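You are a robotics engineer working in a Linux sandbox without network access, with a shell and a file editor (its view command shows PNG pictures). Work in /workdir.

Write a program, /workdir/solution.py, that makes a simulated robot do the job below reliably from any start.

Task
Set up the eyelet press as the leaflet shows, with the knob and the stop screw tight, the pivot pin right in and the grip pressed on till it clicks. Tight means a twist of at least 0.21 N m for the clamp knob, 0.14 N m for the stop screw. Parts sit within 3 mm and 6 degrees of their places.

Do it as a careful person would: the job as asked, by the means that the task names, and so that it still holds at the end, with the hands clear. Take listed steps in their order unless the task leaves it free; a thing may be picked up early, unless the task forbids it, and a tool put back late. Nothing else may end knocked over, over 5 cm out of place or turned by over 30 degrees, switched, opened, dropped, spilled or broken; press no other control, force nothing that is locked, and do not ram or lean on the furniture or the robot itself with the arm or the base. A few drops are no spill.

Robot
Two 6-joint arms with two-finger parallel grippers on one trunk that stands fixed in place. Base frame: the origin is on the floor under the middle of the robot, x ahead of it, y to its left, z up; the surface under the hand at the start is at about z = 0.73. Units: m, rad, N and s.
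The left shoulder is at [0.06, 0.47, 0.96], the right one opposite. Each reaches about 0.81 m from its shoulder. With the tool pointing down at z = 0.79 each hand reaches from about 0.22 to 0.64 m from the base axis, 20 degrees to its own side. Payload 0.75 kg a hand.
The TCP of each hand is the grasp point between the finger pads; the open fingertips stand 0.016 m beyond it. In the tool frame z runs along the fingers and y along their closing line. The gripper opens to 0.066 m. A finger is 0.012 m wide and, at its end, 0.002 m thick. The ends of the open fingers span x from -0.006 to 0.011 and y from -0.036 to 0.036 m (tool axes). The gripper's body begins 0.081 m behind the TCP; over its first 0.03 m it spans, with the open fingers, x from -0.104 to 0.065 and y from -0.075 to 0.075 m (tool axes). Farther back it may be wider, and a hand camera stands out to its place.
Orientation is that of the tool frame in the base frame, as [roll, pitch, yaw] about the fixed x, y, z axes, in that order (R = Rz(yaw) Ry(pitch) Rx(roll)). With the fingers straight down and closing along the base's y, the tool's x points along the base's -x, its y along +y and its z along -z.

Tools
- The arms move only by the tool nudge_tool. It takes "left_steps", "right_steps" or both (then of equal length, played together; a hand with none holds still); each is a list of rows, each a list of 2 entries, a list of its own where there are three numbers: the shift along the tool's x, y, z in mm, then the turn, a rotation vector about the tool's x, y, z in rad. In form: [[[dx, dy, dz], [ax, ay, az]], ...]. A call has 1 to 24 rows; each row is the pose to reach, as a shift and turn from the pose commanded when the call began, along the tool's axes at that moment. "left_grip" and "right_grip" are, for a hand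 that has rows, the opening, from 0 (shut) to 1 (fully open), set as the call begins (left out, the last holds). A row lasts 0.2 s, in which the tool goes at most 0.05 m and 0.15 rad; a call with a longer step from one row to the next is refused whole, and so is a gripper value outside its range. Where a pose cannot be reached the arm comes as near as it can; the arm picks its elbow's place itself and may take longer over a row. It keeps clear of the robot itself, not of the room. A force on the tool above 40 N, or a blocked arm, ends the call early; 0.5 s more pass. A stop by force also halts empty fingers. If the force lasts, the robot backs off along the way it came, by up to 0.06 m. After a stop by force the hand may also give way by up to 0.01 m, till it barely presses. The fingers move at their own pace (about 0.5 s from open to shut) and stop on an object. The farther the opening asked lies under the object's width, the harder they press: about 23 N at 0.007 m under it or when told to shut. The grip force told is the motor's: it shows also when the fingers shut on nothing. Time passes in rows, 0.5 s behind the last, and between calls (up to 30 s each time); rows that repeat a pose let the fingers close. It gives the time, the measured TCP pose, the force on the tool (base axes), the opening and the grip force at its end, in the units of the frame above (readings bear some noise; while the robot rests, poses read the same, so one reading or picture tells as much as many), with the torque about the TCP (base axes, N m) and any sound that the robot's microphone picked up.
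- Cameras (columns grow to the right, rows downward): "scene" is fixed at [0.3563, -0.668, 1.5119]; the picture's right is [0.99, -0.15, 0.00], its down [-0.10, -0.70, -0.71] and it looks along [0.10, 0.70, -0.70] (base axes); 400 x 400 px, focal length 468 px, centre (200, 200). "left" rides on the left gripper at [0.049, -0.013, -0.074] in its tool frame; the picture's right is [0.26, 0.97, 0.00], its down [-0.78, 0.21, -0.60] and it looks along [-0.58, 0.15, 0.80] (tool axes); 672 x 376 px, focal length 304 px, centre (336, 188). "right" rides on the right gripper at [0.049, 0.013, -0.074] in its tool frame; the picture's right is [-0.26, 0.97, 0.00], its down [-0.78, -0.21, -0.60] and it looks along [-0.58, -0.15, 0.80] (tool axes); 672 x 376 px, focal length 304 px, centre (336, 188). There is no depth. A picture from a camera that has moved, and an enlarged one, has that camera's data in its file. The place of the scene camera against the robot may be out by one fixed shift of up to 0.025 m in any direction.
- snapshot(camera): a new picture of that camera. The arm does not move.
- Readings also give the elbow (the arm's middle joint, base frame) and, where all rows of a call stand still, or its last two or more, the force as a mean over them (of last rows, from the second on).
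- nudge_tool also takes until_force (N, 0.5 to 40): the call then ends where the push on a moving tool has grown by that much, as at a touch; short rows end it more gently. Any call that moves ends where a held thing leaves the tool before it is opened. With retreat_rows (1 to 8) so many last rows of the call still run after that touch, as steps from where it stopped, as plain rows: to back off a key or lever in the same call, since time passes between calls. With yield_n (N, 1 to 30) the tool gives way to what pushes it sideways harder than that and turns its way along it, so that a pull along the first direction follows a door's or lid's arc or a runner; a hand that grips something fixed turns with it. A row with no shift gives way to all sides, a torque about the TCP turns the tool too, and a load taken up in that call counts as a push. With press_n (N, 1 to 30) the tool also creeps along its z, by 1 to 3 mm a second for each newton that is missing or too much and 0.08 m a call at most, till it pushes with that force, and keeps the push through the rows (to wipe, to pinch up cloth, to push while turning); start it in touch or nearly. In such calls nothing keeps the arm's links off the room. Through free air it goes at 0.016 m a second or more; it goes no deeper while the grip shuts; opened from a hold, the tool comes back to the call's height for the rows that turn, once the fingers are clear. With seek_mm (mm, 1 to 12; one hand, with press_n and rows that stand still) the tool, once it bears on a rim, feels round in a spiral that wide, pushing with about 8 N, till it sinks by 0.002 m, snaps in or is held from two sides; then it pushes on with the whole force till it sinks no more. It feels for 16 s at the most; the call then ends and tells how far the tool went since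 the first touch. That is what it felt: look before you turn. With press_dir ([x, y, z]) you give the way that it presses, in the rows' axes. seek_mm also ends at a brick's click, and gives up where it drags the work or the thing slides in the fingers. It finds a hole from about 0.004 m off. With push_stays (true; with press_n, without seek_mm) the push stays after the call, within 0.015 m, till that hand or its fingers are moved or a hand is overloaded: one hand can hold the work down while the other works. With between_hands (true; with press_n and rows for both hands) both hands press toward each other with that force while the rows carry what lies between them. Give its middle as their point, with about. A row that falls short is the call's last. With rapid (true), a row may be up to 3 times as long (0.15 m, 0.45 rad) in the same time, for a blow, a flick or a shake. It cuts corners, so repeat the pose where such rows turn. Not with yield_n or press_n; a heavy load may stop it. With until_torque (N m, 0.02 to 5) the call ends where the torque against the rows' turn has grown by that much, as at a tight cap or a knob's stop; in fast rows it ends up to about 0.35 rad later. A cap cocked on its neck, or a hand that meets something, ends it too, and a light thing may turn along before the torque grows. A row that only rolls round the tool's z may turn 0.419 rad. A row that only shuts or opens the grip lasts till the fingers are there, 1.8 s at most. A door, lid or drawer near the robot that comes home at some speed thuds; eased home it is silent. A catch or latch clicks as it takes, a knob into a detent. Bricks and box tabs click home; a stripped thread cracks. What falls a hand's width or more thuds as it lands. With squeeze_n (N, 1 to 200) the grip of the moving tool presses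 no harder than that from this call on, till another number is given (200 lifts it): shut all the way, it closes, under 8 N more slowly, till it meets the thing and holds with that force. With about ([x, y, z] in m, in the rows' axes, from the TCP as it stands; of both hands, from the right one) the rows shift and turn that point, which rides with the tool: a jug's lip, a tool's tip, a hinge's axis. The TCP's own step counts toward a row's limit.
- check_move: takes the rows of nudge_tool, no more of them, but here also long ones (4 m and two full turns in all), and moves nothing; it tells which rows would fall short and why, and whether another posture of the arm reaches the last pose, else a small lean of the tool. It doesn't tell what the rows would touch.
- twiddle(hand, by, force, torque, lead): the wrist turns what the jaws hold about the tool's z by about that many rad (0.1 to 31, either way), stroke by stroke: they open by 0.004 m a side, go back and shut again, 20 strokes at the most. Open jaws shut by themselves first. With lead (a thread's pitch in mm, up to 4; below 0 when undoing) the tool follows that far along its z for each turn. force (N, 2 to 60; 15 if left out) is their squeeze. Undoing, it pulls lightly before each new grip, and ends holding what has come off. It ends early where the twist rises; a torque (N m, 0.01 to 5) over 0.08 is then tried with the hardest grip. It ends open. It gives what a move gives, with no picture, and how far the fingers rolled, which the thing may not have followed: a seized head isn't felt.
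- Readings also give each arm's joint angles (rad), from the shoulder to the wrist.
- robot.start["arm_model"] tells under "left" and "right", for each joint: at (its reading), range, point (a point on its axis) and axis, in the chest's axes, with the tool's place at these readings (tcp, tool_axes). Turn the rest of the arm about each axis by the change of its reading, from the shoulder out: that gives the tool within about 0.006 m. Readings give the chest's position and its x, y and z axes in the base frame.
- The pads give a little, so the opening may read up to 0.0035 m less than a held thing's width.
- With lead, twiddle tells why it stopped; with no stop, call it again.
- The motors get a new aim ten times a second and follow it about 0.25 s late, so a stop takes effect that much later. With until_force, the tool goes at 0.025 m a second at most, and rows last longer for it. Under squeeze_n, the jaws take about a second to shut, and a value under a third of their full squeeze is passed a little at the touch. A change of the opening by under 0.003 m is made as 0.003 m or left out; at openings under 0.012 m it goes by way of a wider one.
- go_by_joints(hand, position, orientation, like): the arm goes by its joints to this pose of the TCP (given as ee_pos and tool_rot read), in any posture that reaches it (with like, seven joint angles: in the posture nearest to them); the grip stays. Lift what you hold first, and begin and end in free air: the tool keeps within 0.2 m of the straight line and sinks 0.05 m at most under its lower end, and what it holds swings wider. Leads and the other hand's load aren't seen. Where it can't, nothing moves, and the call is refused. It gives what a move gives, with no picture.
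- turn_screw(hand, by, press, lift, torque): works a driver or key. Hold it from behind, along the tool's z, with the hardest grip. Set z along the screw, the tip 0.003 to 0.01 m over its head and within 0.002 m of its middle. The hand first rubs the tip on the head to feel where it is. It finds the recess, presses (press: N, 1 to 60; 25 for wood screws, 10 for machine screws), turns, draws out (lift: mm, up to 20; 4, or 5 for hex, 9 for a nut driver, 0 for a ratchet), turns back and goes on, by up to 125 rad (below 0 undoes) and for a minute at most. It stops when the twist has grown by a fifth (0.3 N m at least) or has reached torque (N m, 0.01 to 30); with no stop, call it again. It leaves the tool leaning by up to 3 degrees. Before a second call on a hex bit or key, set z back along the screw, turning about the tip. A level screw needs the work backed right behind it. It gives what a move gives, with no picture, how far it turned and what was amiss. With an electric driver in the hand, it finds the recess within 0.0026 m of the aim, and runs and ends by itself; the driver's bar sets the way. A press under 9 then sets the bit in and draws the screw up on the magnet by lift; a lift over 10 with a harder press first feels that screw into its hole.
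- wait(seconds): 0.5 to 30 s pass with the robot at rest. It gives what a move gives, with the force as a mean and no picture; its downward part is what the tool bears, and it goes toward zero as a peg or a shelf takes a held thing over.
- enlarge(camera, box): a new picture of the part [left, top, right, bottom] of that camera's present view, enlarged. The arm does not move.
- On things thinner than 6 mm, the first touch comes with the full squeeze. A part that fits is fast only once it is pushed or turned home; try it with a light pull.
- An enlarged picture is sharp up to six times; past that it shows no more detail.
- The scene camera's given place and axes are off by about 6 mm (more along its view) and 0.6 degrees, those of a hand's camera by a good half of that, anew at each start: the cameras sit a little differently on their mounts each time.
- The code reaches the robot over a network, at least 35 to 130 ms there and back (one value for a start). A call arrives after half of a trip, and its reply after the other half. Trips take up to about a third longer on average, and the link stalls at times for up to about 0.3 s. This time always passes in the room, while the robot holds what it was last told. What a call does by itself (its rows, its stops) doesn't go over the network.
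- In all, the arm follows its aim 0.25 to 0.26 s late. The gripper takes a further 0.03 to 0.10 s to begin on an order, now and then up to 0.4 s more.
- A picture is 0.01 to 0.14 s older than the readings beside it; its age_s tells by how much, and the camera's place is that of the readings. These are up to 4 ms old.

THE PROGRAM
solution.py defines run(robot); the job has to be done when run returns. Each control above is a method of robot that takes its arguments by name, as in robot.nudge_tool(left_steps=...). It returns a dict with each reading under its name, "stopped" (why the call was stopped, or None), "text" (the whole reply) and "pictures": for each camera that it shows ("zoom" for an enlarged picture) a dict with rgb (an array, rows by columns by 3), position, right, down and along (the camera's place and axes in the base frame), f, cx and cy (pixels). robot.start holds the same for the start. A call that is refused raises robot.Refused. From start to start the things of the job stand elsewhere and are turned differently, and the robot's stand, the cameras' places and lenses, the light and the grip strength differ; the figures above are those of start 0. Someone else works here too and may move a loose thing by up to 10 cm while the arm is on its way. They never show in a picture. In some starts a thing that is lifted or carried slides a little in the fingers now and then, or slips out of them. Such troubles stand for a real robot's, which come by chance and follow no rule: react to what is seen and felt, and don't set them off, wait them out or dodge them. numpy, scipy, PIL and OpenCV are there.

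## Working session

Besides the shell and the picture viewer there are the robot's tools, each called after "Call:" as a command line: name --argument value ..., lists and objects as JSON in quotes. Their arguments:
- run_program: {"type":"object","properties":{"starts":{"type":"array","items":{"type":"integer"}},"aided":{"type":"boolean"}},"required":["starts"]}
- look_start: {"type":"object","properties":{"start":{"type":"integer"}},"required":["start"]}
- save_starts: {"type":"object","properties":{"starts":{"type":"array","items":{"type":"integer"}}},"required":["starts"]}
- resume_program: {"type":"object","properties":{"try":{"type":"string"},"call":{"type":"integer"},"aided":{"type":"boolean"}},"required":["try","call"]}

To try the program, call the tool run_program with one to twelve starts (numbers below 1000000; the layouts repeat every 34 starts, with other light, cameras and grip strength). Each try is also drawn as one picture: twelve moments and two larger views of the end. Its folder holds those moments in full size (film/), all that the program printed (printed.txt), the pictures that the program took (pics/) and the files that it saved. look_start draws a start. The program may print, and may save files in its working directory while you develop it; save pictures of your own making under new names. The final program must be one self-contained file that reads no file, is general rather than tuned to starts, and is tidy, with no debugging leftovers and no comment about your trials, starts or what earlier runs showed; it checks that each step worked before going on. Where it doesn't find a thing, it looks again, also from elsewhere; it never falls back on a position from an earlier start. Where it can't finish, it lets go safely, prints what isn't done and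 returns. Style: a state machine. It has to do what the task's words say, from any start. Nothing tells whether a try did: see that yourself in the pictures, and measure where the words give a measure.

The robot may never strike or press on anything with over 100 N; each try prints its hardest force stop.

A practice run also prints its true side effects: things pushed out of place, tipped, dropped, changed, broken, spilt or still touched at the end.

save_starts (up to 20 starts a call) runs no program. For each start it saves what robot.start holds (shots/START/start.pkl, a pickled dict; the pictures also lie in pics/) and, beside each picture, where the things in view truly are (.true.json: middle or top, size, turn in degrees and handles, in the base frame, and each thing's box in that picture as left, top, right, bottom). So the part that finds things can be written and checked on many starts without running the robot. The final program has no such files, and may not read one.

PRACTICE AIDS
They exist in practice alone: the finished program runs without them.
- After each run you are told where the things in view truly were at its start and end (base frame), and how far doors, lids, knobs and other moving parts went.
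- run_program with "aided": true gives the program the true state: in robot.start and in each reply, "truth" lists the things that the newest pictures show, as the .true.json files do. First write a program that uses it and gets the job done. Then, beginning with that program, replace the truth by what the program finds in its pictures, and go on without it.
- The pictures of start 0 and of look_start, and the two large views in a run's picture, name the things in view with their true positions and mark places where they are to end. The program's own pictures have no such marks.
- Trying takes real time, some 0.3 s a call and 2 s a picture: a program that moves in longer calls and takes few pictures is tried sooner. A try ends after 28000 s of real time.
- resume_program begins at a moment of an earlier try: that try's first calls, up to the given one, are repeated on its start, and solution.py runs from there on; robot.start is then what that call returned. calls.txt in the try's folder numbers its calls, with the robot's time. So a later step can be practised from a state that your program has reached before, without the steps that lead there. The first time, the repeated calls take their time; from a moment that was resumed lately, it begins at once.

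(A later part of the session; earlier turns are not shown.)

```bash
cd /workdir && cat src/a_base.py src/b_shape.py src/c_models.py
```

```text
import math
from functools import lru_cache

import cv2
import numpy as np
from scipy.optimize import least_squares
from scipy.spatial import ConvexHull
from scipy.spatial.distance import cdist
from scipy.spatial.transform import Rotation

DEG = math.pi / 180
MM = 0.001
EX, EY, EZ = np.eye(3)
HANDS = ("left", "right")


# ---------------------------------------------------------------- geometry

def unit(v):
    v = np.asarray(v, float)
    return v / (np.linalg.norm(v, axis=-1, keepdims=True) + 1e-12)


def norm(v):
    return float(np.linalg.norm(v))


def wrap(a):
    return (a + math.pi) % (2 * math.pi) - math.pi


def rot(v):
    """Rotation matrix of a rotation vector."""
    return cv2.Rodrigues(np.asarray(v, float))[0]


def rotvec(R):
    return Rotation.from_matrix(R).as_rotvec()


def pose(R=None, p=(0, 0, 0)):
    T = np.eye(4)
    if R is not None:
        T[:3, :3] = R
    T[:3, 3] = p
    return T


def inv(T):
    return pose(T[:3, :3].T, -T[:3, :3].T @ T[:3, 3])


def apply(T, P):
    return np.asarray(P, float) @ T[:3, :3].T + T[:3, 3]


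def shifted(T, d):
    return pose(T[:3, :3], T[:3, 3] + d)


def turned(T, v, about):
    """T turned by the rotation vector v about a point, both in T's parent frame."""
    R = rot(v)
    return pose(R @ T[:3, :3], R @ (T[:3, 3] - about) + about)


def gap(A, B):
    """Shift and turn, in the parent's axes, that lead from pose A to pose B."""
    return B[:3, 3] - A[:3, 3], rotvec(B[:3, :3] @ A[:3, :3].T)


def blend(A, B, s):
    d, w = gap(A, B)
    return pose(rot(w * s) @ A[:3, :3], A[:3, 3] + d * s)


def swing(a, b):
    """The shortest rotation vector that takes direction a to direction b."""
    c = np.cross(a, b)
    if norm(c) < 1e-9 and np.dot(a, b) < 0:
        return unit(np.cross(a, EX if abs(a[0]) < 0.8 else EY)) * math.pi
    return unit(c) * math.atan2(norm(c), np.dot(a, b))


def heading(v):
    return math.atan2(v[1], v[0])


def tool_axes(yaw, tilt):
    """Fingers down, then leaned by tilt so that they point toward the heading yaw."""
    return rot(EZ * yaw) @ rot(EY * (math.pi - tilt))


# -------------------------------------------------------------- kinematics

SIDE = {"left": -1.0, "right": 1.0}
SHOULDER = {"left": np.array([0.06, 0.47, 0.96]), "right": np.array([0.06, -0.47, 0.96])}
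LINKS = np.array([[0, 0, 0], [0.05955, 0, 0.3], [0, 0, 0.2], [0, 0, 0.1], [0, 0, 0.1047], [0, 0, 0.095]])
Q_LOW = np.array([-3.054, -1.815, 0.035, -3.054, -1.832, -3.054])
Q_HIGH = np.array([3.054, 1.221, 3.106, 3.054, 2.199, 3.054])


def joint_frames(hand, q):
    """Points and axes of the six joints, and the tool's pose."""
    R, p = np.eye(3), SHOULDER[hand].copy()
    points, axes = np.empty((6, 3)), np.empty((6, 3))
    for j in range(6):
        local = EY if j in (1, 2, 4) else EZ * SIDE[hand]
        points[j], axes[j] = p, R @ local
        R = R @ rot(local * q[j])
        p = p + R @ LINKS[j]
    return points, axes, pose(R, p)


def forward(hand, q):
    return joint_frames(hand, q)[2]


def inverse(hand, T, like=None):
    """Joint angles (elbow up) for a tool pose, or None when it is beyond the arm's length."""
    w = T[:3, 3] - (LINKS[4, 2] + LINKS[5, 2]) * T[:3, 2] - SHOULDER[hand]
    upper, fore = norm(LINKS[1]), LINKS[2, 2] + LINKS[3, 2]
    kink = math.atan2(LINKS[1, 0], LINKS[1, 2])
    c = (w @ w - upper ** 2 - fore ** 2) / (2 * upper * fore)
    if abs(c) >= 1:
        return None
    bend = math.acos(c)
    a = heading(w)
    lean = math.atan2(math.hypot(w[0], w[1]), w[2]) - math.atan2(fore * math.sin(bend), upper + fore * c)
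    q2, q3 = lean - kink, bend + kink
    W = (rot(EZ * a) @ rot(EY * (q2 + q3))).T @ T[:3, :3]
    q5 = math.acos(min(1, max(-1, W[2, 2])))
    q4, q6 = math.atan2(W[1, 2], W[0, 2]), math.atan2(W[2, 1], -W[2, 0])
    s = SIDE[hand]
    q = np.array([s * a, q2, q3, s * q4, q5, s * q6])
    if like is None:
        return q
    flipped = np.array([s * a, q2, q3, s * wrap(q4 + math.pi), -q5, s * wrap(q6 + math.pi)])
    return min(q, flipped, key=lambda v: norm(v - like))


# ------------------------------------------------------------------ shapes

ALONG_X = pose(np.array([[0, 0, 1.0], [1, 0, 0], [0, 1, 0]]))
ALONG_Y = pose(np.array([[0, 1.0, 0], [0, 0, 1], [1, 0, 0]]))
UPRIGHT = np.eye(4)


def at(x, y, z=0.0, frame=UPRIGHT):
    return shifted(frame, (x, y, z))


def arc(x, y, r, start, end, n=8):
    return [(x + r * math.cos(a), y + r * math.sin(a)) for a in np.linspace(start, end, n + 1) * DEG]


def rect(x0, x1, y0, y1):
    return [(x0, y0), (x1, y0), (x1, y1), (x0, y1)]


class Shape:
    """A rigid thing: edge samples to find it by, convex pieces for sight and clearance.

    It is drawn up in millimetres and kept in metres.
    """

    def __init__(self, step=1.0):
        self.step, self.bevel, self.rows, self.pieces = step, 0.0, [], []

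    def edge(self, a, b, n1, n2, frame=UPRIGHT):
        n1, n2 = unit(n1), unit(n2)
        inset = (n1 + n2) * self.bevel * (n1 @ n2 < 0.3)
        a, b = apply(frame, a - inset), apply(frame, b - inset)
        n = int(norm(b - a) / self.step + 0.3183) or 1
        s = (np.arange(n)[:, None] + 0.5) / n
        rest = np.r_[unit(b - a), frame[:3, :3] @ n1, frame[:3, :3] @ n2, norm(b - a) / n * MM]
        self.rows.append(np.c_[(a + s * (b - a)) * MM, np.tile(rest, (n, 1))])

    def solid(self, points, frame=UPRIGHT):
        self.pieces.append(apply(frame, points) * MM)

    def slab(self, outline, lo, hi, frame=UPRIGHT):
        self.solid([(x, y, z) for x, y in outline for z in (lo, hi)], frame)

    def prism(self, outline, lo, hi, frame=UPRIGHT, foot=True, solid=True):
        """An anticlockwise outline drawn out from lo to hi."""
        P = np.c_[np.array(outline, float), np.zeros(len(outline))]
        Q = np.roll(P, -1, 0)
        N = np.cross(Q - P, EZ)
        for i in range(len(P)):
            self.edge(P[i] + EZ * hi, Q[i] + EZ * hi, N[i], EZ, frame)
            self.edge(P[i] + EZ * lo, P[i] + EZ * hi, N[i], N[i - 1], frame)
            if foot:
                self.edge(P[i] + EZ * lo, Q[i] + EZ * lo, N[i], -EZ, frame)
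        if solid:
            self.slab(outline, lo, hi, frame)

    def lathe(self, profile, frame=UPRIGHT, n=40):
        """A turned surface; the profile (r, z) runs with the material on its left."""
        P = np.array(profile, float)
        slope = unit(np.diff(P, axis=0))

        def point(i, a):
            return np.array([P[i, 0] * math.cos(a), P[i, 0] * math.sin(a), P[i, 1]])

        def normal(i, a):
            return np.array([slope[i, 1] * math.cos(a), slope[i, 1] * math.sin(a), -slope[i, 0]])

        h = math.pi / n
        for a in np.arange(n) * 2 * h:
            for i in range(len(P) - 1):
                if i:
                    self.edge(point(i, a - h), point(i, a + h), normal(i - 1, a), normal(i, a), frame)
                if slope[i, 1] > 0.05:
                    self.edge(point(i, a), point(i + 1, a), normal(i, a - h), normal(i, a + h), frame)

    def rod(self, profile, frame=UPRIGHT):
        self.solid([(x, y, z) for r, z in profile for x, y in arc(0, 0, r, 0, 337.5, 15)], frame)

    def hole(self, r, z, frame=UPRIGHT):
        self.bevel = 0.0
        self.lathe([(r + 1, z), (r, z), (r, z - 1)], frame, 32)

    def done(self):
        planes = [np.unique(ConvexHull(p).equations.round(6), axis=0) for p in self.pieces]
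        self.planes = np.vstack(planes)
        self.starts = np.cumsum([0] + [len(p) for p in planes[:-1]])
        corners = np.vstack(self.pieces)
        self.middle = (corners.min(0) + corners.max(0)) / 2
        self.radius = np.linalg.norm(corners - self.middle, axis=1).max()
        rows = np.vstack(self.rows) if self.rows else np.zeros((0, 13))
        self.P, self.D, self.A, self.B, self.length = rows[:, :3], rows[:, 3:6], rows[:, 6:9], rows[:, 9:12], rows[:, 12]
        self.sharp = (self.A * self.B).sum(1) < math.cos(24 * DEG)
        return self

    def distance(self, P):
        """A lower bound of each point's distance; below zero inside."""
        d = P @ self.planes[:, :3].T + self.planes[:, 3]
        return np.maximum.reduceat(d, self.starts, axis=1).min(1)

    def hides(self, P, eye, grow):
        """Which points the shape, grown by so much, hides from the eye."""
        a = (P @ self.planes[:, :3].T + (self.planes[:, 3] - grow)).astype(np.float32)
        b = (self.planes[:, :3] @ eye + (self.planes[:, 3] - grow)).astype(np.float32)
        rise = b - a
        t = -a / np.where(np.abs(rise) < 1e-9, np.float32(1e-9), rise)
        enter = np.maximum.reduceat(np.where(rise < 0, t, 0), self.starts, axis=1)
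        leave = np.minimum.reduceat(np.where(rise >= 0, t, 1), self.starts, axis=1)
        return (np.maximum(enter, 0) < np.minimum(leave, 1)).any(1)

    def facing(self, eye):
        """The samples that would show as an edge from the eye, and which of them lie on an outline."""
        v = eye - self.P
        a, b = (v * self.A).sum(1) > 0, (v * self.B).sum(1) > 0
        index = np.flatnonzero(np.where(self.sharp, a | b, a != b))
        return index, (a != b)[index]


def V(x):
    return x


def press_shape():
    """Origin on the bench under the ram; x is the way the shoe slides in, y points to the column."""
    s = Shape(1.5)
    w, front, back, r, top = 45.0, -50.0, 110.0, V(10.39), 14.0
    tw, tip, tr = V(27.05), V(-81.97), V(8.43)
    plate = (arc(r - w, front + r, r, 180, 270) + arc(w - r, front + r, r, 270, 360)
             + arc(w - r, back - r, r, 0, 90) + arc(r - w, back - r, r, 90, 180))
    tongue = [(-w, tw)] + arc(tip + tr, tw - tr, tr, 90, 180) + arc(tip + tr, tr - tw, tr, 180, 270) + [(-w, -tw)]
    s.bevel = V(0.0521)
    s.prism(plate + tongue, V(0.2636), top, solid=False)
    s.slab(plate, -2, top)
    s.slab(tongue + [(0, 0)], -2, top)
    s.hole(V(3.24), top, at(V(-59.93), 0))
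    bx, washer, thick = V(32.96), V(6.56), V(1.34)
    for y in (V(-37.98), V(97.91)):
        for x in (-bx, bx):
            s.lathe([(washer, top), (washer, top + thick), (0, top + thick)], at(x, y), 24)
            s.rod([(4.8, top), (4.8, top + 4.8)], at(x, y))
    inner, outer, near, far, high = V(15.42), V(21.10), V(-35.97), V(26.16), V(20.11)
    rail = [(inner, top), (outer, top), (outer, high), (V(16.50), high), (inner, V(18.49))]
    s.prism(rail, near, far, ALONG_X)
    s.prism([(-y, z) for y, z in rail[::-1]], near, far, ALONG_X)
    half, stop, rear, high = V(15.31), V(20.81), V(26.13), V(21.87)
    s.prism([(top, rear), (top, stop), (V(19.74), stop), (high, V(20.20)), (high, rear)], -half, half, ALONG_Y)
    deck, cw, neck, foot = V(120.05), V(14.97), V(12.58), V(46.94)
    spine = [(V(95.83), top), (V(90.01), V(79.75)), (V(81.91), V(106.04)), (V(60.47), deck)]
    throat = [(neck, deck), (neck, V(84.09)), (V(37.93), V(81.83)), (V(51.92), V(65.97)), (V(53.95), V(35.10)), (foot, top)]
    s.prism(spine + throat, -cw, cw, ALONG_X, solid=False)
    for piece in (spine + throat[3:5], spine[2:] + throat[:3], spine[2:] + throat[2:4], spine[:2] + throat[4:]):
        s.slab(piece, -cw, cw, ALONG_X)
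    guide, chin, ring, brim, seat = V(18.73), V(80.02), V(17.02), V(123.00), V(11.56)
    s.lathe([(ring, deck), (ring, brim), (V(12.47), brim), (seat, V(121.92)), (seat, deck), (8, deck)])
    s.bevel = V(0.1276)
    s.lathe([(0, chin), (guide, chin), (guide, deck), (ring, deck)])
    s.rod([(guide, chin), (guide, deck)])
    for a in range(0, 360, 45):
        s.slab(arc(0, 0, ring, a, a + 45, 2) + arc(0, 0, 13, a, a + 45, 1), deck - 1, brim)
    nose = V(10.69)
    s.prism([(-nose, -12)] + arc(0, V(-38.04), nose, 180, 360, 16) + [(nose, -12)], V(100.21), deck)
    py, pz, cheek, slot, face, eye = V(44.05), V(163.91), V(15.94), V(6.47), V(14.45), V(4.44)
    outline = [(py - cheek, deck - 2), (py + cheek, deck - 2)] + arc(py, V(163.77), cheek, 0, 180, 16)
    s.prism(outline, -face, -slot, ALONG_X)
    s.prism(outline, slot, face, ALONG_X)
    s.slab(rect(-slot - 1, slot + 1, py + 9, py + cheek), deck, pz + 6)
    s.rod([(9, face), (9, face + 5)], at(0, py, pz, ALONG_X))
    s.hole(V(7.07), deck)
    s.hole(V(3.42), deck, at(0, V(-37.98)))
    s.hole(eye, face, at(0, py, pz, pose(rot(-EY * 90 * DEG))))
    return s.done()


def finger_shape():
    """One finger in the tool's axes, the inner edge of its tip at y = 0."""
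    s = Shape(0.7)
    toe, end = V(0.0969), V(16.15)
    offset = V(0.1385)
    bx, bz, br = V(19.96), V(-50.93), V(7.20)

    def inner(x, z):
        return np.array([x, offset + toe * (end - z), z])

    tip_back, tip_front, knee, heel = (V(-2.39), end), (V(7.53), end), (V(18.63), V(-39.16)), (V(-26.04), -51)
    outline = [heel, tip_back, tip_front, knee] + arc(bx, bz, br, 45, -45, 6)
    window = [(V(12.96), -47), (V(9.96), V(-43.83)), (V(1.41), V(-1.84)), (V(-15.60), -50)]
    for line in (outline, window):
        for a, b in zip(line, line[1:]):
            s.edge(inner(*a), inner(*b), -EY, np.cross(inner(*b) - inner(*a), EY))
    thick = [(end, V(2.01)), (-6, V(11.77)), (-26, V(20.57))]
    back = [(np.interp(z, [knee[1], end], [knee[0], tip_front[0]]), y, z) for z, y in thick]
    for a, b in zip(back, back[1:]):
        s.edge(a, b, (1, 0, 0.15), (0, 1, 0.4))
    thick += [(-41, 25.7), (-60, 27.5), (-81, 27.5)]
    for piece in ([tip_back, tip_front, (back[2][0], -26), knee, (15, -81), (-25, -81), heel, (-19, -26)],
                  [knee, (0, -50)] + arc(bx, bz, br, 45, -90, 6)):
        s.solid([inner(*p) for p in piece] + [(x, np.interp(-z, *zip(*[(-a, b) for a, b in thick])), z) for x, z in piece])
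    return s.done()


def jaws_shape(width):
    """Both fingers at an opening."""
    s, rows = Shape(), np.vstack(FINGER.rows)
    rows[:, 1] += width / 2
    for side in (1, -1):
        s.rows.append(rows * ([1, side, 1] * 4 + [1]))
        s.pieces += [(p + EY * width / 2) * [1, side, 1] for p in FINGER.pieces]
    return s.done()


def turned_shape(*sections, step=0.5):
    """A turned part from its tip up; each section is a convex stretch of the profile."""
    s = Shape(step)
    profile = [p for section in sections for p in section]
    s.lathe([(0, profile[0][1])] + profile + [(0, profile[-1][1])])
    for section in sections:
        s.rod(section)
    return s


def die_shape():
    stem, r, neck, top = V(6.0), 11.0, V(9.0), V(21.0)
    return turned_shape([(stem - 1, 0), (stem, 1), (stem, neck)], [(r, neck), (r, V(19.0)), (V(9.0), top)],
                        [(V(4.2), top), (V(3.0), V(24.0))]).done()


def knob_shape():
    stem, boss, r, collar, chin, top = V(3.0), V(7.0), V(13.7), V(17.0), V(25.0), 39.0
    return turned_shape([(stem - 0.7, 0), (stem, 0.7), (stem, collar)], [(boss, collar), (boss, chin)],
                        [(r - 1.5, chin), (r, chin + 1.5), (r, top - 2), (r - 2, top)]).done()


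def screw_shape():
    stem, boss, r, collar, chin, top = V(3.0), V(6.0), V(11.0), V(7.0), V(23.0), 33.0
    return turned_shape([(stem - 0.7, 0), (stem, 0.7), (stem, collar)], [(boss, collar), (boss, chin)],
                        [(r, chin), (r, top - 0.8), (r - 0.8, top)]).done()


def spring_shape():
    return turned_shape([(10.2, 0), (10.8, 1), (10.8, 25), (10.2, 26)]).done()


def ram_shape():
    shaft, r, chin = V(7.0), 13.0, V(100.0)
    return turned_shape([(V(3.0), 0), (shaft, V(8.0)), (shaft, chin)], [(r, chin), (r, V(108.0)), (V(11.0), 110)],
                        step=1).done()


def pin_shape():
    shaft, boss, r, collar, chin, top = V(4.0), V(5.5), V(9.0), V(29.0), V(32.0), 47.0
    return turned_shape([(V(2.2), 0), (shaft, V(3.0)), (shaft, collar)], [(boss, collar), (boss, chin)],
                        [(V(8.0), chin), (r, V(33.5)), (r, V(45.0)), (V(7.5), top)]).done()


def grip_shape():
    r = V(11.0)
    s = turned_shape([(V(10.0), 0), (r, V(1.5)), (r, V(60.0)), (V(8.0), 64)])
    s.hole(V(5.3), 0, pose(rot(EX * math.pi)))
    return s.done()


def lever_shape():
    """Origin in the eye; z runs to the tang, y along the eye, x up."""
    s = Shape(0.8)
    h, w, shoulder, tang, end = V(8.0), V(6.0), V(135.0), V(5.0), V(175.0)
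    s.prism([(shoulder, -h), (shoulder, h)] + arc(0, 0, h, 90, 270, 12), -w, w, ALONG_Y)
    profile = [(tang, shoulder), (tang, V(172.0)), (V(3.5), end)]
    s.lathe([(tang + 1, shoulder)] + profile + [(0, end)], n=24)
    s.rod(profile)
    eye = V(4.2)
    for side in (1, -1):
        s.hole(eye, w, pose(rot(EX * side * 90 * DEG)))
    return s.done()


def shoe_shape():
    """Origin under the die's hole; x is the way it slides in."""
    s = Shape(0.8)
    w, nose, cut, top = V(15.0), V(22.0), V(3.0), V(10.0)
    tail = nose - 106
    s.prism([(tail, -w), (nose - cut, -w), (nose, cut - w), (nose, w - cut), (nose - cut, w), (tail, w)], 0, top)
    s.hole(V(6.3), top)
    s.hole(V(3.7), top, at(V(-61.0), 0))
    return s.done()


def rack_shape():
    s = Shape(1.5)
    top = 12.0
    s.prism(rect(-54, 54, -95, 95), 0, top)
    for x, y, r, bore, high in ((V(-27.0), V(63.0), V(14.0), V(8.0), V(44.0)),):
        s.lathe([(r, top), (r, high), (0, high)], at(x, y), 32)
        s.rod([(r, top), (r, high)], at(x, y))
        if bore:
            s.hole(bore, high, at(x, y))
    return s.done()


def rest_shape():
    s = Shape(1.5)
    top = V(12.0)
    s.prism(rect(-105, 105, -65, 65), 0, top)
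    return s.done()


FINGER = finger_shape()
SHAPES = {"press": press_shape(), "rack": rack_shape(), "rest": rest_shape(), "shoe": shoe_shape(), "die": die_shape(),
          "knob": knob_shape(), "screw": screw_shape(), "spring": spring_shape(), "ram": ram_shape(),
          "lever": lever_shape(), "pin": pin_shape(), "grip": grip_shape()}
```

```bash
cd /workdir && cat src/d_vision.py src/e_plan.py src/f_calib.py
```

```text
# ------------------------------------------------------------ edge fitting

class View:
    """A picture with its lens, the camera's pose T and the shapes that stand in the way."""

    def __init__(self, picture, T, screens=()):
        self.rgb = np.asarray(picture["rgb"], np.uint8)
        self.f, self.centre = float(picture["f"]), np.array([picture["cx"], picture["cy"]], float) - 0.5
        self.size = np.array(self.rgb.shape[1::-1])
        self.T, self.screens = T, list(screens)
        self.soft = cv2.GaussianBlur(20 * np.sqrt(self.rgb.astype(np.float32) + 12), (0, 0), 0.8)
        self._maps = None

    def project(self, P):
        c = (np.asarray(P) - self.T[:3, 3]) @ self.T[:3, :3]
        z = np.maximum(c[..., 2], 1e-3)
        return self.centre + self.f * c[..., :2] / z[..., None], z

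    def rays(self, uv):
        n = (np.asarray(uv, float) - self.centre) / self.f
        return np.concatenate([n, np.ones(n.shape[:-1] + (1,))], -1) @ self.T[:3, :3].T

    def on_level(self, uv, z):
        d = self.rays(uv)
        return self.T[:3, 3] + d * ((z - self.T[2, 3]) / np.minimum(d[..., 2:], -1e-3))

    def inside(self, uv, margin=3):
        return ((uv >= margin) & (uv <= self.size - 1 - margin)).all(-1)

    def open_to(self, P, others=(), grow=0.0006):
        """Which points are in the picture and hidden neither by the fingers nor by the other shapes."""
        free = self.inside(self.project(P)[0])
        for shape, T in [(s, self.T @ C) for s, C in self.screens] + list(others):
            back = inv(T)
            Q, eye = apply(back, P), apply(back, self.T[:3, 3])
            near = free & (np.linalg.norm(np.cross(unit(Q - eye), shape.middle - eye), axis=1) < shape.radius + grow)
            if near.any():
                free[near] = ~shape.hides(Q[near], eye, grow)
        return free

    def samples(self, shape, T, others=(), most=700):
        """Indices of edge samples of a shape that show in this view, spread evenly in the picture."""
        eye = apply(inv(T), self.T[:3, 3])
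        index = shape.facing(eye)[0]
        uv = self.project(apply(T, shape.P[index]))[0]
        keep = self.inside(uv)
        index, uv = index[keep], uv[keep]
        ahead = self.project(apply(T, shape.P[index] + shape.D[index] * shape.length[index, None]))[0]
        run = np.cumsum(np.minimum(np.linalg.norm(ahead - uv, axis=1), 12))
        if len(index):
            index = index[np.diff(np.r_[0, run] // max(2.0, run[-1] / most)) > 0]
        index = index[~shape.hides(shape.P[index], eye, -0.0003)]
        return index[self.open_to(apply(T, shape.P[index]), others)]

    def normals(self, P, D):
        uv, z = self.project(P)
        t = unit(self.project(P + D * 1e-4)[0] - uv)
        return uv, np.c_[-t[:, 1], t[:, 0]], z

    def peaks(self, uv, n, reach):
        """Places and strengths of the edges met within reach along each normal."""
        s = np.arange(-reach - 2, reach + 3, dtype=float)
        t = np.c_[n[:, 1], -n[:, 0]]
        line = 0
        for side in (-2.4, -1.2, 0, 1.2, 2.4):
            grid = ((uv + side * t)[:, None] + s[None, :, None] * n[:, None]).astype(np.float32)
            line = line + cv2.remap(self.soft, grid, None, cv2.INTER_LINEAR, borderMode=cv2.BORDER_REPLICATE)
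        d = (line[:, 2:] - line[:, :-2]) / 10
        grey = d.mean(2)
        g = np.sqrt(grey ** 2 + 1.5 * ((d - grey[..., None]) ** 2).sum(2))
        a, b, c = g[:, :-2], g[:, 1:-1], g[:, 2:]
        top = (b >= a) & (b > c)
        place = s[2:-2] + np.clip(0.5 * (a - c) / np.minimum(a - 2 * b + c, -1e-6), -0.5, 0.5)
        floor = max(0.3, float(np.percentile(g, 25)))
        strength = np.maximum(b - 1.3 * min(floor, 0.8), 0)
        return place, np.where(top, strength / (strength + 1.2), 0)

    def maps(self):
        """For eight directions, how much each pixel looks like an edge across that direction."""
        if self._maps is None:
            gx, gy = (cv2.Sobel(self.soft, cv2.CV_32F, i, 1 - i) / 8 for i in (1, 0))

            def product(a, b):
                return cv2.GaussianBlur(1.5 * (a * b).sum(2) - 3.5 * a.mean(2) * b.mean(2), (0, 0), 0.8)

            xx, xy, yy = product(gx, gx), product(gx, gy), product(gy, gy)
            size = np.hypot(xx - yy, 2 * xy) + 1e-6
            g = np.maximum(np.sqrt(size) - 1.3 * np.sqrt(np.median(size)), 0)
            g = g / (g + 1.2)
            self._maps = [g * np.maximum(((xx - yy) * math.cos(a) + 2 * xy * math.sin(a)) / size, 0) ** 2
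                          for a in np.arange(8) * math.pi / 4]
            self._blurred = {}
        return self._maps

    def response(self, blur):
        maps = self.maps()
        if blur not in self._blurred:
            stack = np.array([cv2.GaussianBlur(m, (0, 0), blur) for m in maps])
            self._blurred[blur] = stack - 0.7 * stack.mean(0)
        return self._blurred[blur]

    def slide(self, shape, T, reach, others=(), blur=1.5, most=300):
        """The best match of the shape's edges when shifted in the picture: (score, shift in pixels, count)."""
        index = self.samples(shape, T, others, most)
        if len(index) < 12:
            return 0.0, np.zeros(2), 0
        uv, n, _ = self.normals(apply(T, shape.P[index]), shape.D[index] @ T[:3, :3].T)
        way = np.rint(np.arctan2(n[:, 1], n[:, 0]) * 8 / math.pi).astype(int) % 8
        stack, (w, h) = self.response(blur), self.size
        total = np.zeros((2 * reach + 1, 2 * reach + 1), np.float32)
        for k, (u, v) in zip(way, np.rint(uv).astype(int) - reach):
            u0, v0, u1, v1 = max(u, 0), max(v, 0), min(u + 2 * reach + 1, w), min(v + 2 * reach + 1, h)
            total[v0 - v:v1 - v, u0 - u:u1 - u] += stack[k, v0:v1, u0:u1]
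        v, u = np.unravel_index(total.argmax(), total.shape)
        return float(total[v, u]) / len(index), np.array([u, v], float) - reach, len(index)


def spread(shift, turn, R=None):
    """Information matrix of a pose that is known to within shift (m) and turn (rad) along the axes R."""
    sigma = np.r_[np.ones(3) * shift, np.ones(3) * turn]
    M = np.kron(np.eye(2), np.eye(3) if R is None else R)
    return M @ np.diag(1 / sigma ** 2) @ M.T


def nudged(T, x):
    return pose(rot(x[3:]) @ T[:3, :3], T[:3, 3] + x[:3])


class Fit:
    """A fitted pose T, its information matrix, the share of edges found (support) and their number."""

    def __init__(self, T, info=None, support=0.0, count=0, matches=()):
        self.T, self.support, self.count, self.matches = T, support, count, matches
        self.info = np.zeros((6, 6)) if info is None else info


def fit_edges(shape, T, views, prior, others=(), widths=(6, 4, 2.5, 1.5, 1.0), anchor=None, most=700):
    """Moves a shape from T until its edges lie on those of the views; the prior ties it to the anchor."""
    anchor = T if anchor is None else anchor
    result = Fit(T)
    for width in widths:
        found = []
        for view in views:
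            index = view.samples(shape, T, others, most)
            if len(index) >= 6:
                uv, n, _ = view.normals(apply(T, shape.P[index]), shape.D[index] @ T[:3, :3].T)
                found.append((view, index, uv, n) + view.peaks(uv, n, int(2.5 * width + 1.5)))
        count = sum(len(f[1]) for f in found)
        if count < 12:
            return Fit(T)
        for _ in range(4):
            H, b, agree, matches = np.zeros((6, 6)), np.zeros(6), 0.0, []
            for view, index, uv0, n, place, strength in found:
                P = apply(T, shape.P[index])
                uv, z = view.project(P)
                off = place - ((uv - uv0) * n).sum(1)[:, None]
                weight = strength * np.exp(-0.5 * (off / width) ** 2)
                rows, best = np.arange(len(P)), weight.argmax(1)
                off, weight = off[rows, best], weight[rows, best]
                g = (np.c_[n * view.f, -((uv - view.centre) * n).sum(1)] / z[:, None]) @ view.T[:3, :3].T
                J = np.c_[g, np.cross(P - T[:3, 3], g)]
                H += J.T @ (J * weight[:, None])
                b += J.T @ (off * weight)
                agree += weight.sum()
                matches.append((view, index, off, weight, J))
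            trust = 1 / (width ** 2 * max(1.0, count / 80))
            step = np.linalg.solve(H * trust + prior, b * trust + prior @ np.concatenate(gap(T, anchor)))
            T = nudged(T, step)
        result = Fit(T, H * trust, agree / count, count, matches)
    return result


# ---------------------------------------------------------------- planning

BENCH_Z = 0.73
STAND_X, STAND_Z = 0.17, 0.835
CAMERA = {"left": pose(rot(np.array([-31.15, -23.99, 72.43]) * DEG), (0.048, -0.0128, -0.0748)),
          "right": pose(rot(np.array([-25.67, -33.39, 100.78]) * DEG), (0.048, 0.0128, -0.0748))}


@lru_cache(maxsize=64)
def hand_balls(hand, width_mm):
    """Rows (x, y, z, radius) in the tool's axes that cover the gripper."""
    balls = []
    for z in (16.5, 13, 9, 4, -2, -9, -17, -27, -38, -50, -62, -75):
        back, front = np.interp(z, (-75, -51, 16.5), (-24, -27, -3.3)), np.interp(z, (-75, -50, -38, 16.5), (22, 27, 18, 7))
        inner, outer = 0.09 * (16.5 - z), np.interp(z, (-60, -41, -26, 16.5), (27.5, 25.5, 20, 1.6))
        for x in np.linspace(back, front, 3 if z > -5 else 5):
            balls += [(x, side * (width_mm / 2 + y), z, 0) for y in (inner, outer) for side in (1, -1)]
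    balls += [(x * (19 if abs(y) < 50 else 9), y, -94, 15) for x in (-1, 1) for y in range(-63, 64, 18)]
    balls += [(0, 0, -125, 28), (0, 0, -160, 34), (0, 0, -195, 36), (-80, 0, -120, 31), (-45, 0, -130, 22),
              (53, 14 * SIDE[hand], -82, 14)]
    return np.array(balls) * MM


def body_balls(hand, q, width, held=None):
    """Centres and radii of the balls that cover an arm, and what it holds, at the joint angles q."""
    points, _, T = joint_frames(hand, q)
    balls = hand_balls(hand, round(width / MM))
    if held is not None:
        balls = np.vstack([balls, np.c_[held, np.zeros(len(held))]])
    limbs = np.vstack([np.linspace(points[1], points[2], 6)[2:], np.linspace(points[2], points[4], 9)[1:]])
    return np.vstack([apply(T, balls[:, :3]), limbs]), np.r_[balls[:, 3], np.full(len(limbs), 0.04)]


def comfortable(q, slack=0.0):
    """Whether a posture keeps off the joint limits, the stretched elbow and the straight wrist."""
    return (q is not None and q[2] > 0.5 + slack and q[4] > 0.25 + slack
            and (q > Q_LOW + 0.12 + slack).all() and (q < Q_HIGH - 0.12 - slack).all())


class Space:
    """The free space of one arm: obstacles are (shape, pose) pairs, rival is the other arm's balls."""

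    def __init__(self, hand, obstacles, width, held=None, rival=None):
        self.hand, self.width, self.held, self.rival = hand, width, held, rival
        self.obstacles = [(shape, inv(T), apply(T, shape.middle)) for shape, T in obstacles]

    def room(self, q, width=None):
        """The smallest gap between the arm and anything else."""
        P, r = body_balls(self.hand, q, self.width if width is None else width, self.held)
        least = min((P[:, 2] - r).min() - BENCH_Z, (np.maximum(P[:, 0] - STAND_X, P[:, 2] - STAND_Z) - r).min(), 0.06)
        for shape, back, middle in self.obstacles:
            near = np.linalg.norm(P - middle, axis=1) - r < shape.radius + max(least, 0)
            if near.any():
                least = min(least, (shape.distance(apply(back, P[near])) - r[near]).min())
        if self.rival is not None:
            least = min(least, (cdist(P, self.rival[0]) - r[:, None] - self.rival[1]).min() - 0.008)
        return least

    def passable(self, a, b, margin):
        n = int(np.abs((b - a) * [0.6, 0.6, 0.5, 0.2, 0.25, 0.12]).sum() / 0.015) + 2
        order = sorted(range(1, n), key=lambda i: -(i & -i))
        return all(self.room(a + (b - a) * i / n) > margin for i in order)

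    def raised(self, q, height):
        """A posture above q, drawn toward the shoulder as far as the arm's length demands."""
        T = forward(self.hand, q)
        inward = unit((SHOULDER[self.hand] - T[:3, 3]) * [1, 1, 0])
        for draw in (0, 0.04, 0.08, 0.15):
            above = inverse(self.hand, shifted(T, EZ * height + inward * draw))
            if comfortable(above) and np.abs(above - q).max() < 1.5:
                return above
        return q - [0, 2 * height, 0, 0, 0, 0]

    def route(self, a, b, margin=0.02):
        """Postures that lead from a to b through free space, or None."""
        margin = min(margin, 0.8 * self.room(a) - 0.0005, 0.8 * self.room(b) - 0.0005,
                     self.room(a) - 0.0005, self.room(b) - 0.0005)
        if self.passable(a, b, margin):
            return [b]
        for height in (0.04, 0.09, 0.16, 0.24):
            path = [a, self.raised(a, height), self.raised(b, height), b]
            if all(self.passable(p, q, margin) for p, q in zip(path, path[1:])):
                return path[1:]
        return self.explore(a, b, margin)

    def explore(self, a, b, margin):
        """Grows a random tree from each end until the two meet."""
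        rng = np.random.default_rng(1)
        low = np.maximum(np.minimum(a, b) - [0.6, 0.9, 0.6, 0.8, 0.5, 0.8], [-3, -1.5, 0.5, -2.9, 0.25, -2.9])
        high = np.minimum(np.maximum(a, b) + [0.3, 0.1, 0.6, 0.8, 0.5, 0.8], Q_HIGH - 0.12)
        trees = [[[a]], [[b]]]
        for k in range(1500):
            own, other = trees[k % 2], trees[1 - k % 2]
            aim = rng.uniform(low, high)
            branch = min(own, key=lambda p: norm(p[-1] - aim))
            tip = branch[-1] + (aim - branch[-1]) * min(1, rng.uniform(0.1, 0.6) / norm(aim - branch[-1]))
            if self.room(tip) > margin and self.passable(branch[-1], tip, margin):
                own.append(branch + [tip])
                mate = min(other, key=lambda p: norm(p[-1] - tip))
                if self.passable(tip, mate[-1], margin):
                    path = own[-1] + mate[::-1]
                    return (path[::-1] if k % 2 else path)[1:]
        return None


# ------------------------------------------------------------- calibration

def twists(points, axes, about):
    """How a point moves and turns with each joint, one column a joint."""
    return np.vstack([np.cross(axes, about - points).T, axes.T])


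class Calibration:
    """Joint offsets, camera mounts and the press's pose, learnt from the hand cameras' sights of the press."""

    def __init__(self):
        self.offset = {h: np.zeros(6) for h in HANDS}
        self.mount = dict(CAMERA)
        self.mount_seen = {h: (CAMERA[h], spread(0.003, 0.006)) for h in HANDS}
        self.recent = {h: [] for h in HANDS}
        self.press = None
        self.sights = []

    def true_angles(self, hand, q):
        """Motor angles corrected by the offsets and by what the last sights near them left unexplained."""
        total, extra = 0.15, np.zeros(6)
        for age, (near, rest) in enumerate(self.recent[hand][::-1]):
            weight = 0.5 ** age * math.exp(-0.5 * (norm(q - near) / 0.3) ** 2)
            total, extra = total + weight, extra + weight * rest
        return q + self.offset[hand] + extra / total

    def motor_angles(self, hand, q):
        guess = q - self.offset[hand]
        return guess + q - self.true_angles(hand, guess)

    def tool(self, hand, q):
        return forward(hand, self.true_angles(hand, q))

    def _mismatch(self, hand, q, seen, cover):
        points, axes, tool = joint_frames(hand, q + self.offset[hand])
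        camera = tool @ self.mount[hand]
        T = camera @ seen
        by_joints = twists(points, axes, T[:3, 3])
        R = tool[:3, :3]
        by_mount = np.hstack([np.vstack([R, np.zeros((3, 3))]), twists(tool[:3, 3], R.T, T[:3, 3])])
        M = np.kron(np.eye(2), camera[:3, :3])
        weight = np.linalg.inv(M @ cover @ M.T + by_joints @ by_joints.T * JOINT_NOISE ** 2)
        return np.concatenate(gap(T, self.press)), by_joints, by_mount, weight

    def add(self, hand, q, camera, fit, solve=True):
        """Takes in a fit of the press that was made with the camera thought to be at that pose."""
        M = np.kron(np.eye(2), camera[:3, :3])
        cover = M.T @ np.linalg.inv(fit.info + spread(0.1, 0.5)) @ M
        sight = (hand, q, inv(camera) @ fit.T, cover)
        self.sights = self.sights[:30] + self.sights[30:][-30:] + [sight]
        if self.press is None:
            self.press = pose(rot(EZ * heading(fit.T[:3, 0])), np.r_[fit.T[:2, 3], BENCH_Z])
        if solve:
            self.solve()
        error, by_joints, _, weight = self._mismatch(*sight)
        self.recent[hand] = self.recent[hand][-3:] + [(q, JOINT_NOISE ** 2 * by_joints.T @ weight @ error)]
        return math.sqrt(error @ weight @ error / 6)

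    def solve(self):
        for _ in range(3 if len(self.sights) < 20 else 1):
            H, b = np.zeros((28, 28)), np.zeros(28)
            for k, hand in enumerate(HANDS):
                o, m = slice(12 * k, 12 * k + 6), slice(12 * k + 6, 12 * k + 12)
                H[o, o] = np.diag(OFFSET_SPREAD ** -2.0)
                b[o] = -H[o, o] @ self.offset[hand]
                seen, H[m, m] = self.mount_seen[hand]
                b[m] = H[m, m] @ np.concatenate(gap(UPRIGHT, seen @ inv(self.mount[hand])))
            H[24:, 24:] = np.diag([1.0, 1.0, 0.0005 ** -2, 1.0])
            b[26] = H[26, 26] * (BENCH_Z - self.press[2, 3])
            for sight in self.sights:
                error, by_joints, by_mount, weight = self._mismatch(*sight)
                if sum(s[0] == sight[0] for s in self.sights) > 5:
                    weight = weight / (1 + error @ weight @ error / 60)
                J, k = np.zeros((6, 28)), 12 * HANDS.index(sight[0])
                J[:, k:k + 12], J[:, 24:] = np.hstack([by_joints, by_mount]), -np.eye(6)[:, [0, 1, 2, 5]]
                H += J.T @ weight @ J
                b += J.T @ weight @ error
            step = np.linalg.solve(H, b)
            for k, hand in enumerate(HANDS):
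                self.offset[hand] = self.offset[hand] + step[12 * k:12 * k + 6]
                self.mount[hand] = nudged(UPRIGHT, step[12 * k + 6:12 * k + 12]) @ self.mount[hand]
            self.press = nudged(self.press, np.r_[step[24:27], 0, 0, step[27]])


JOINT_NOISE = 0.0012
OFFSET_SPREAD = np.array([0.012, 0.01, 0.01, 0.035, 0.025, 0.05])
```

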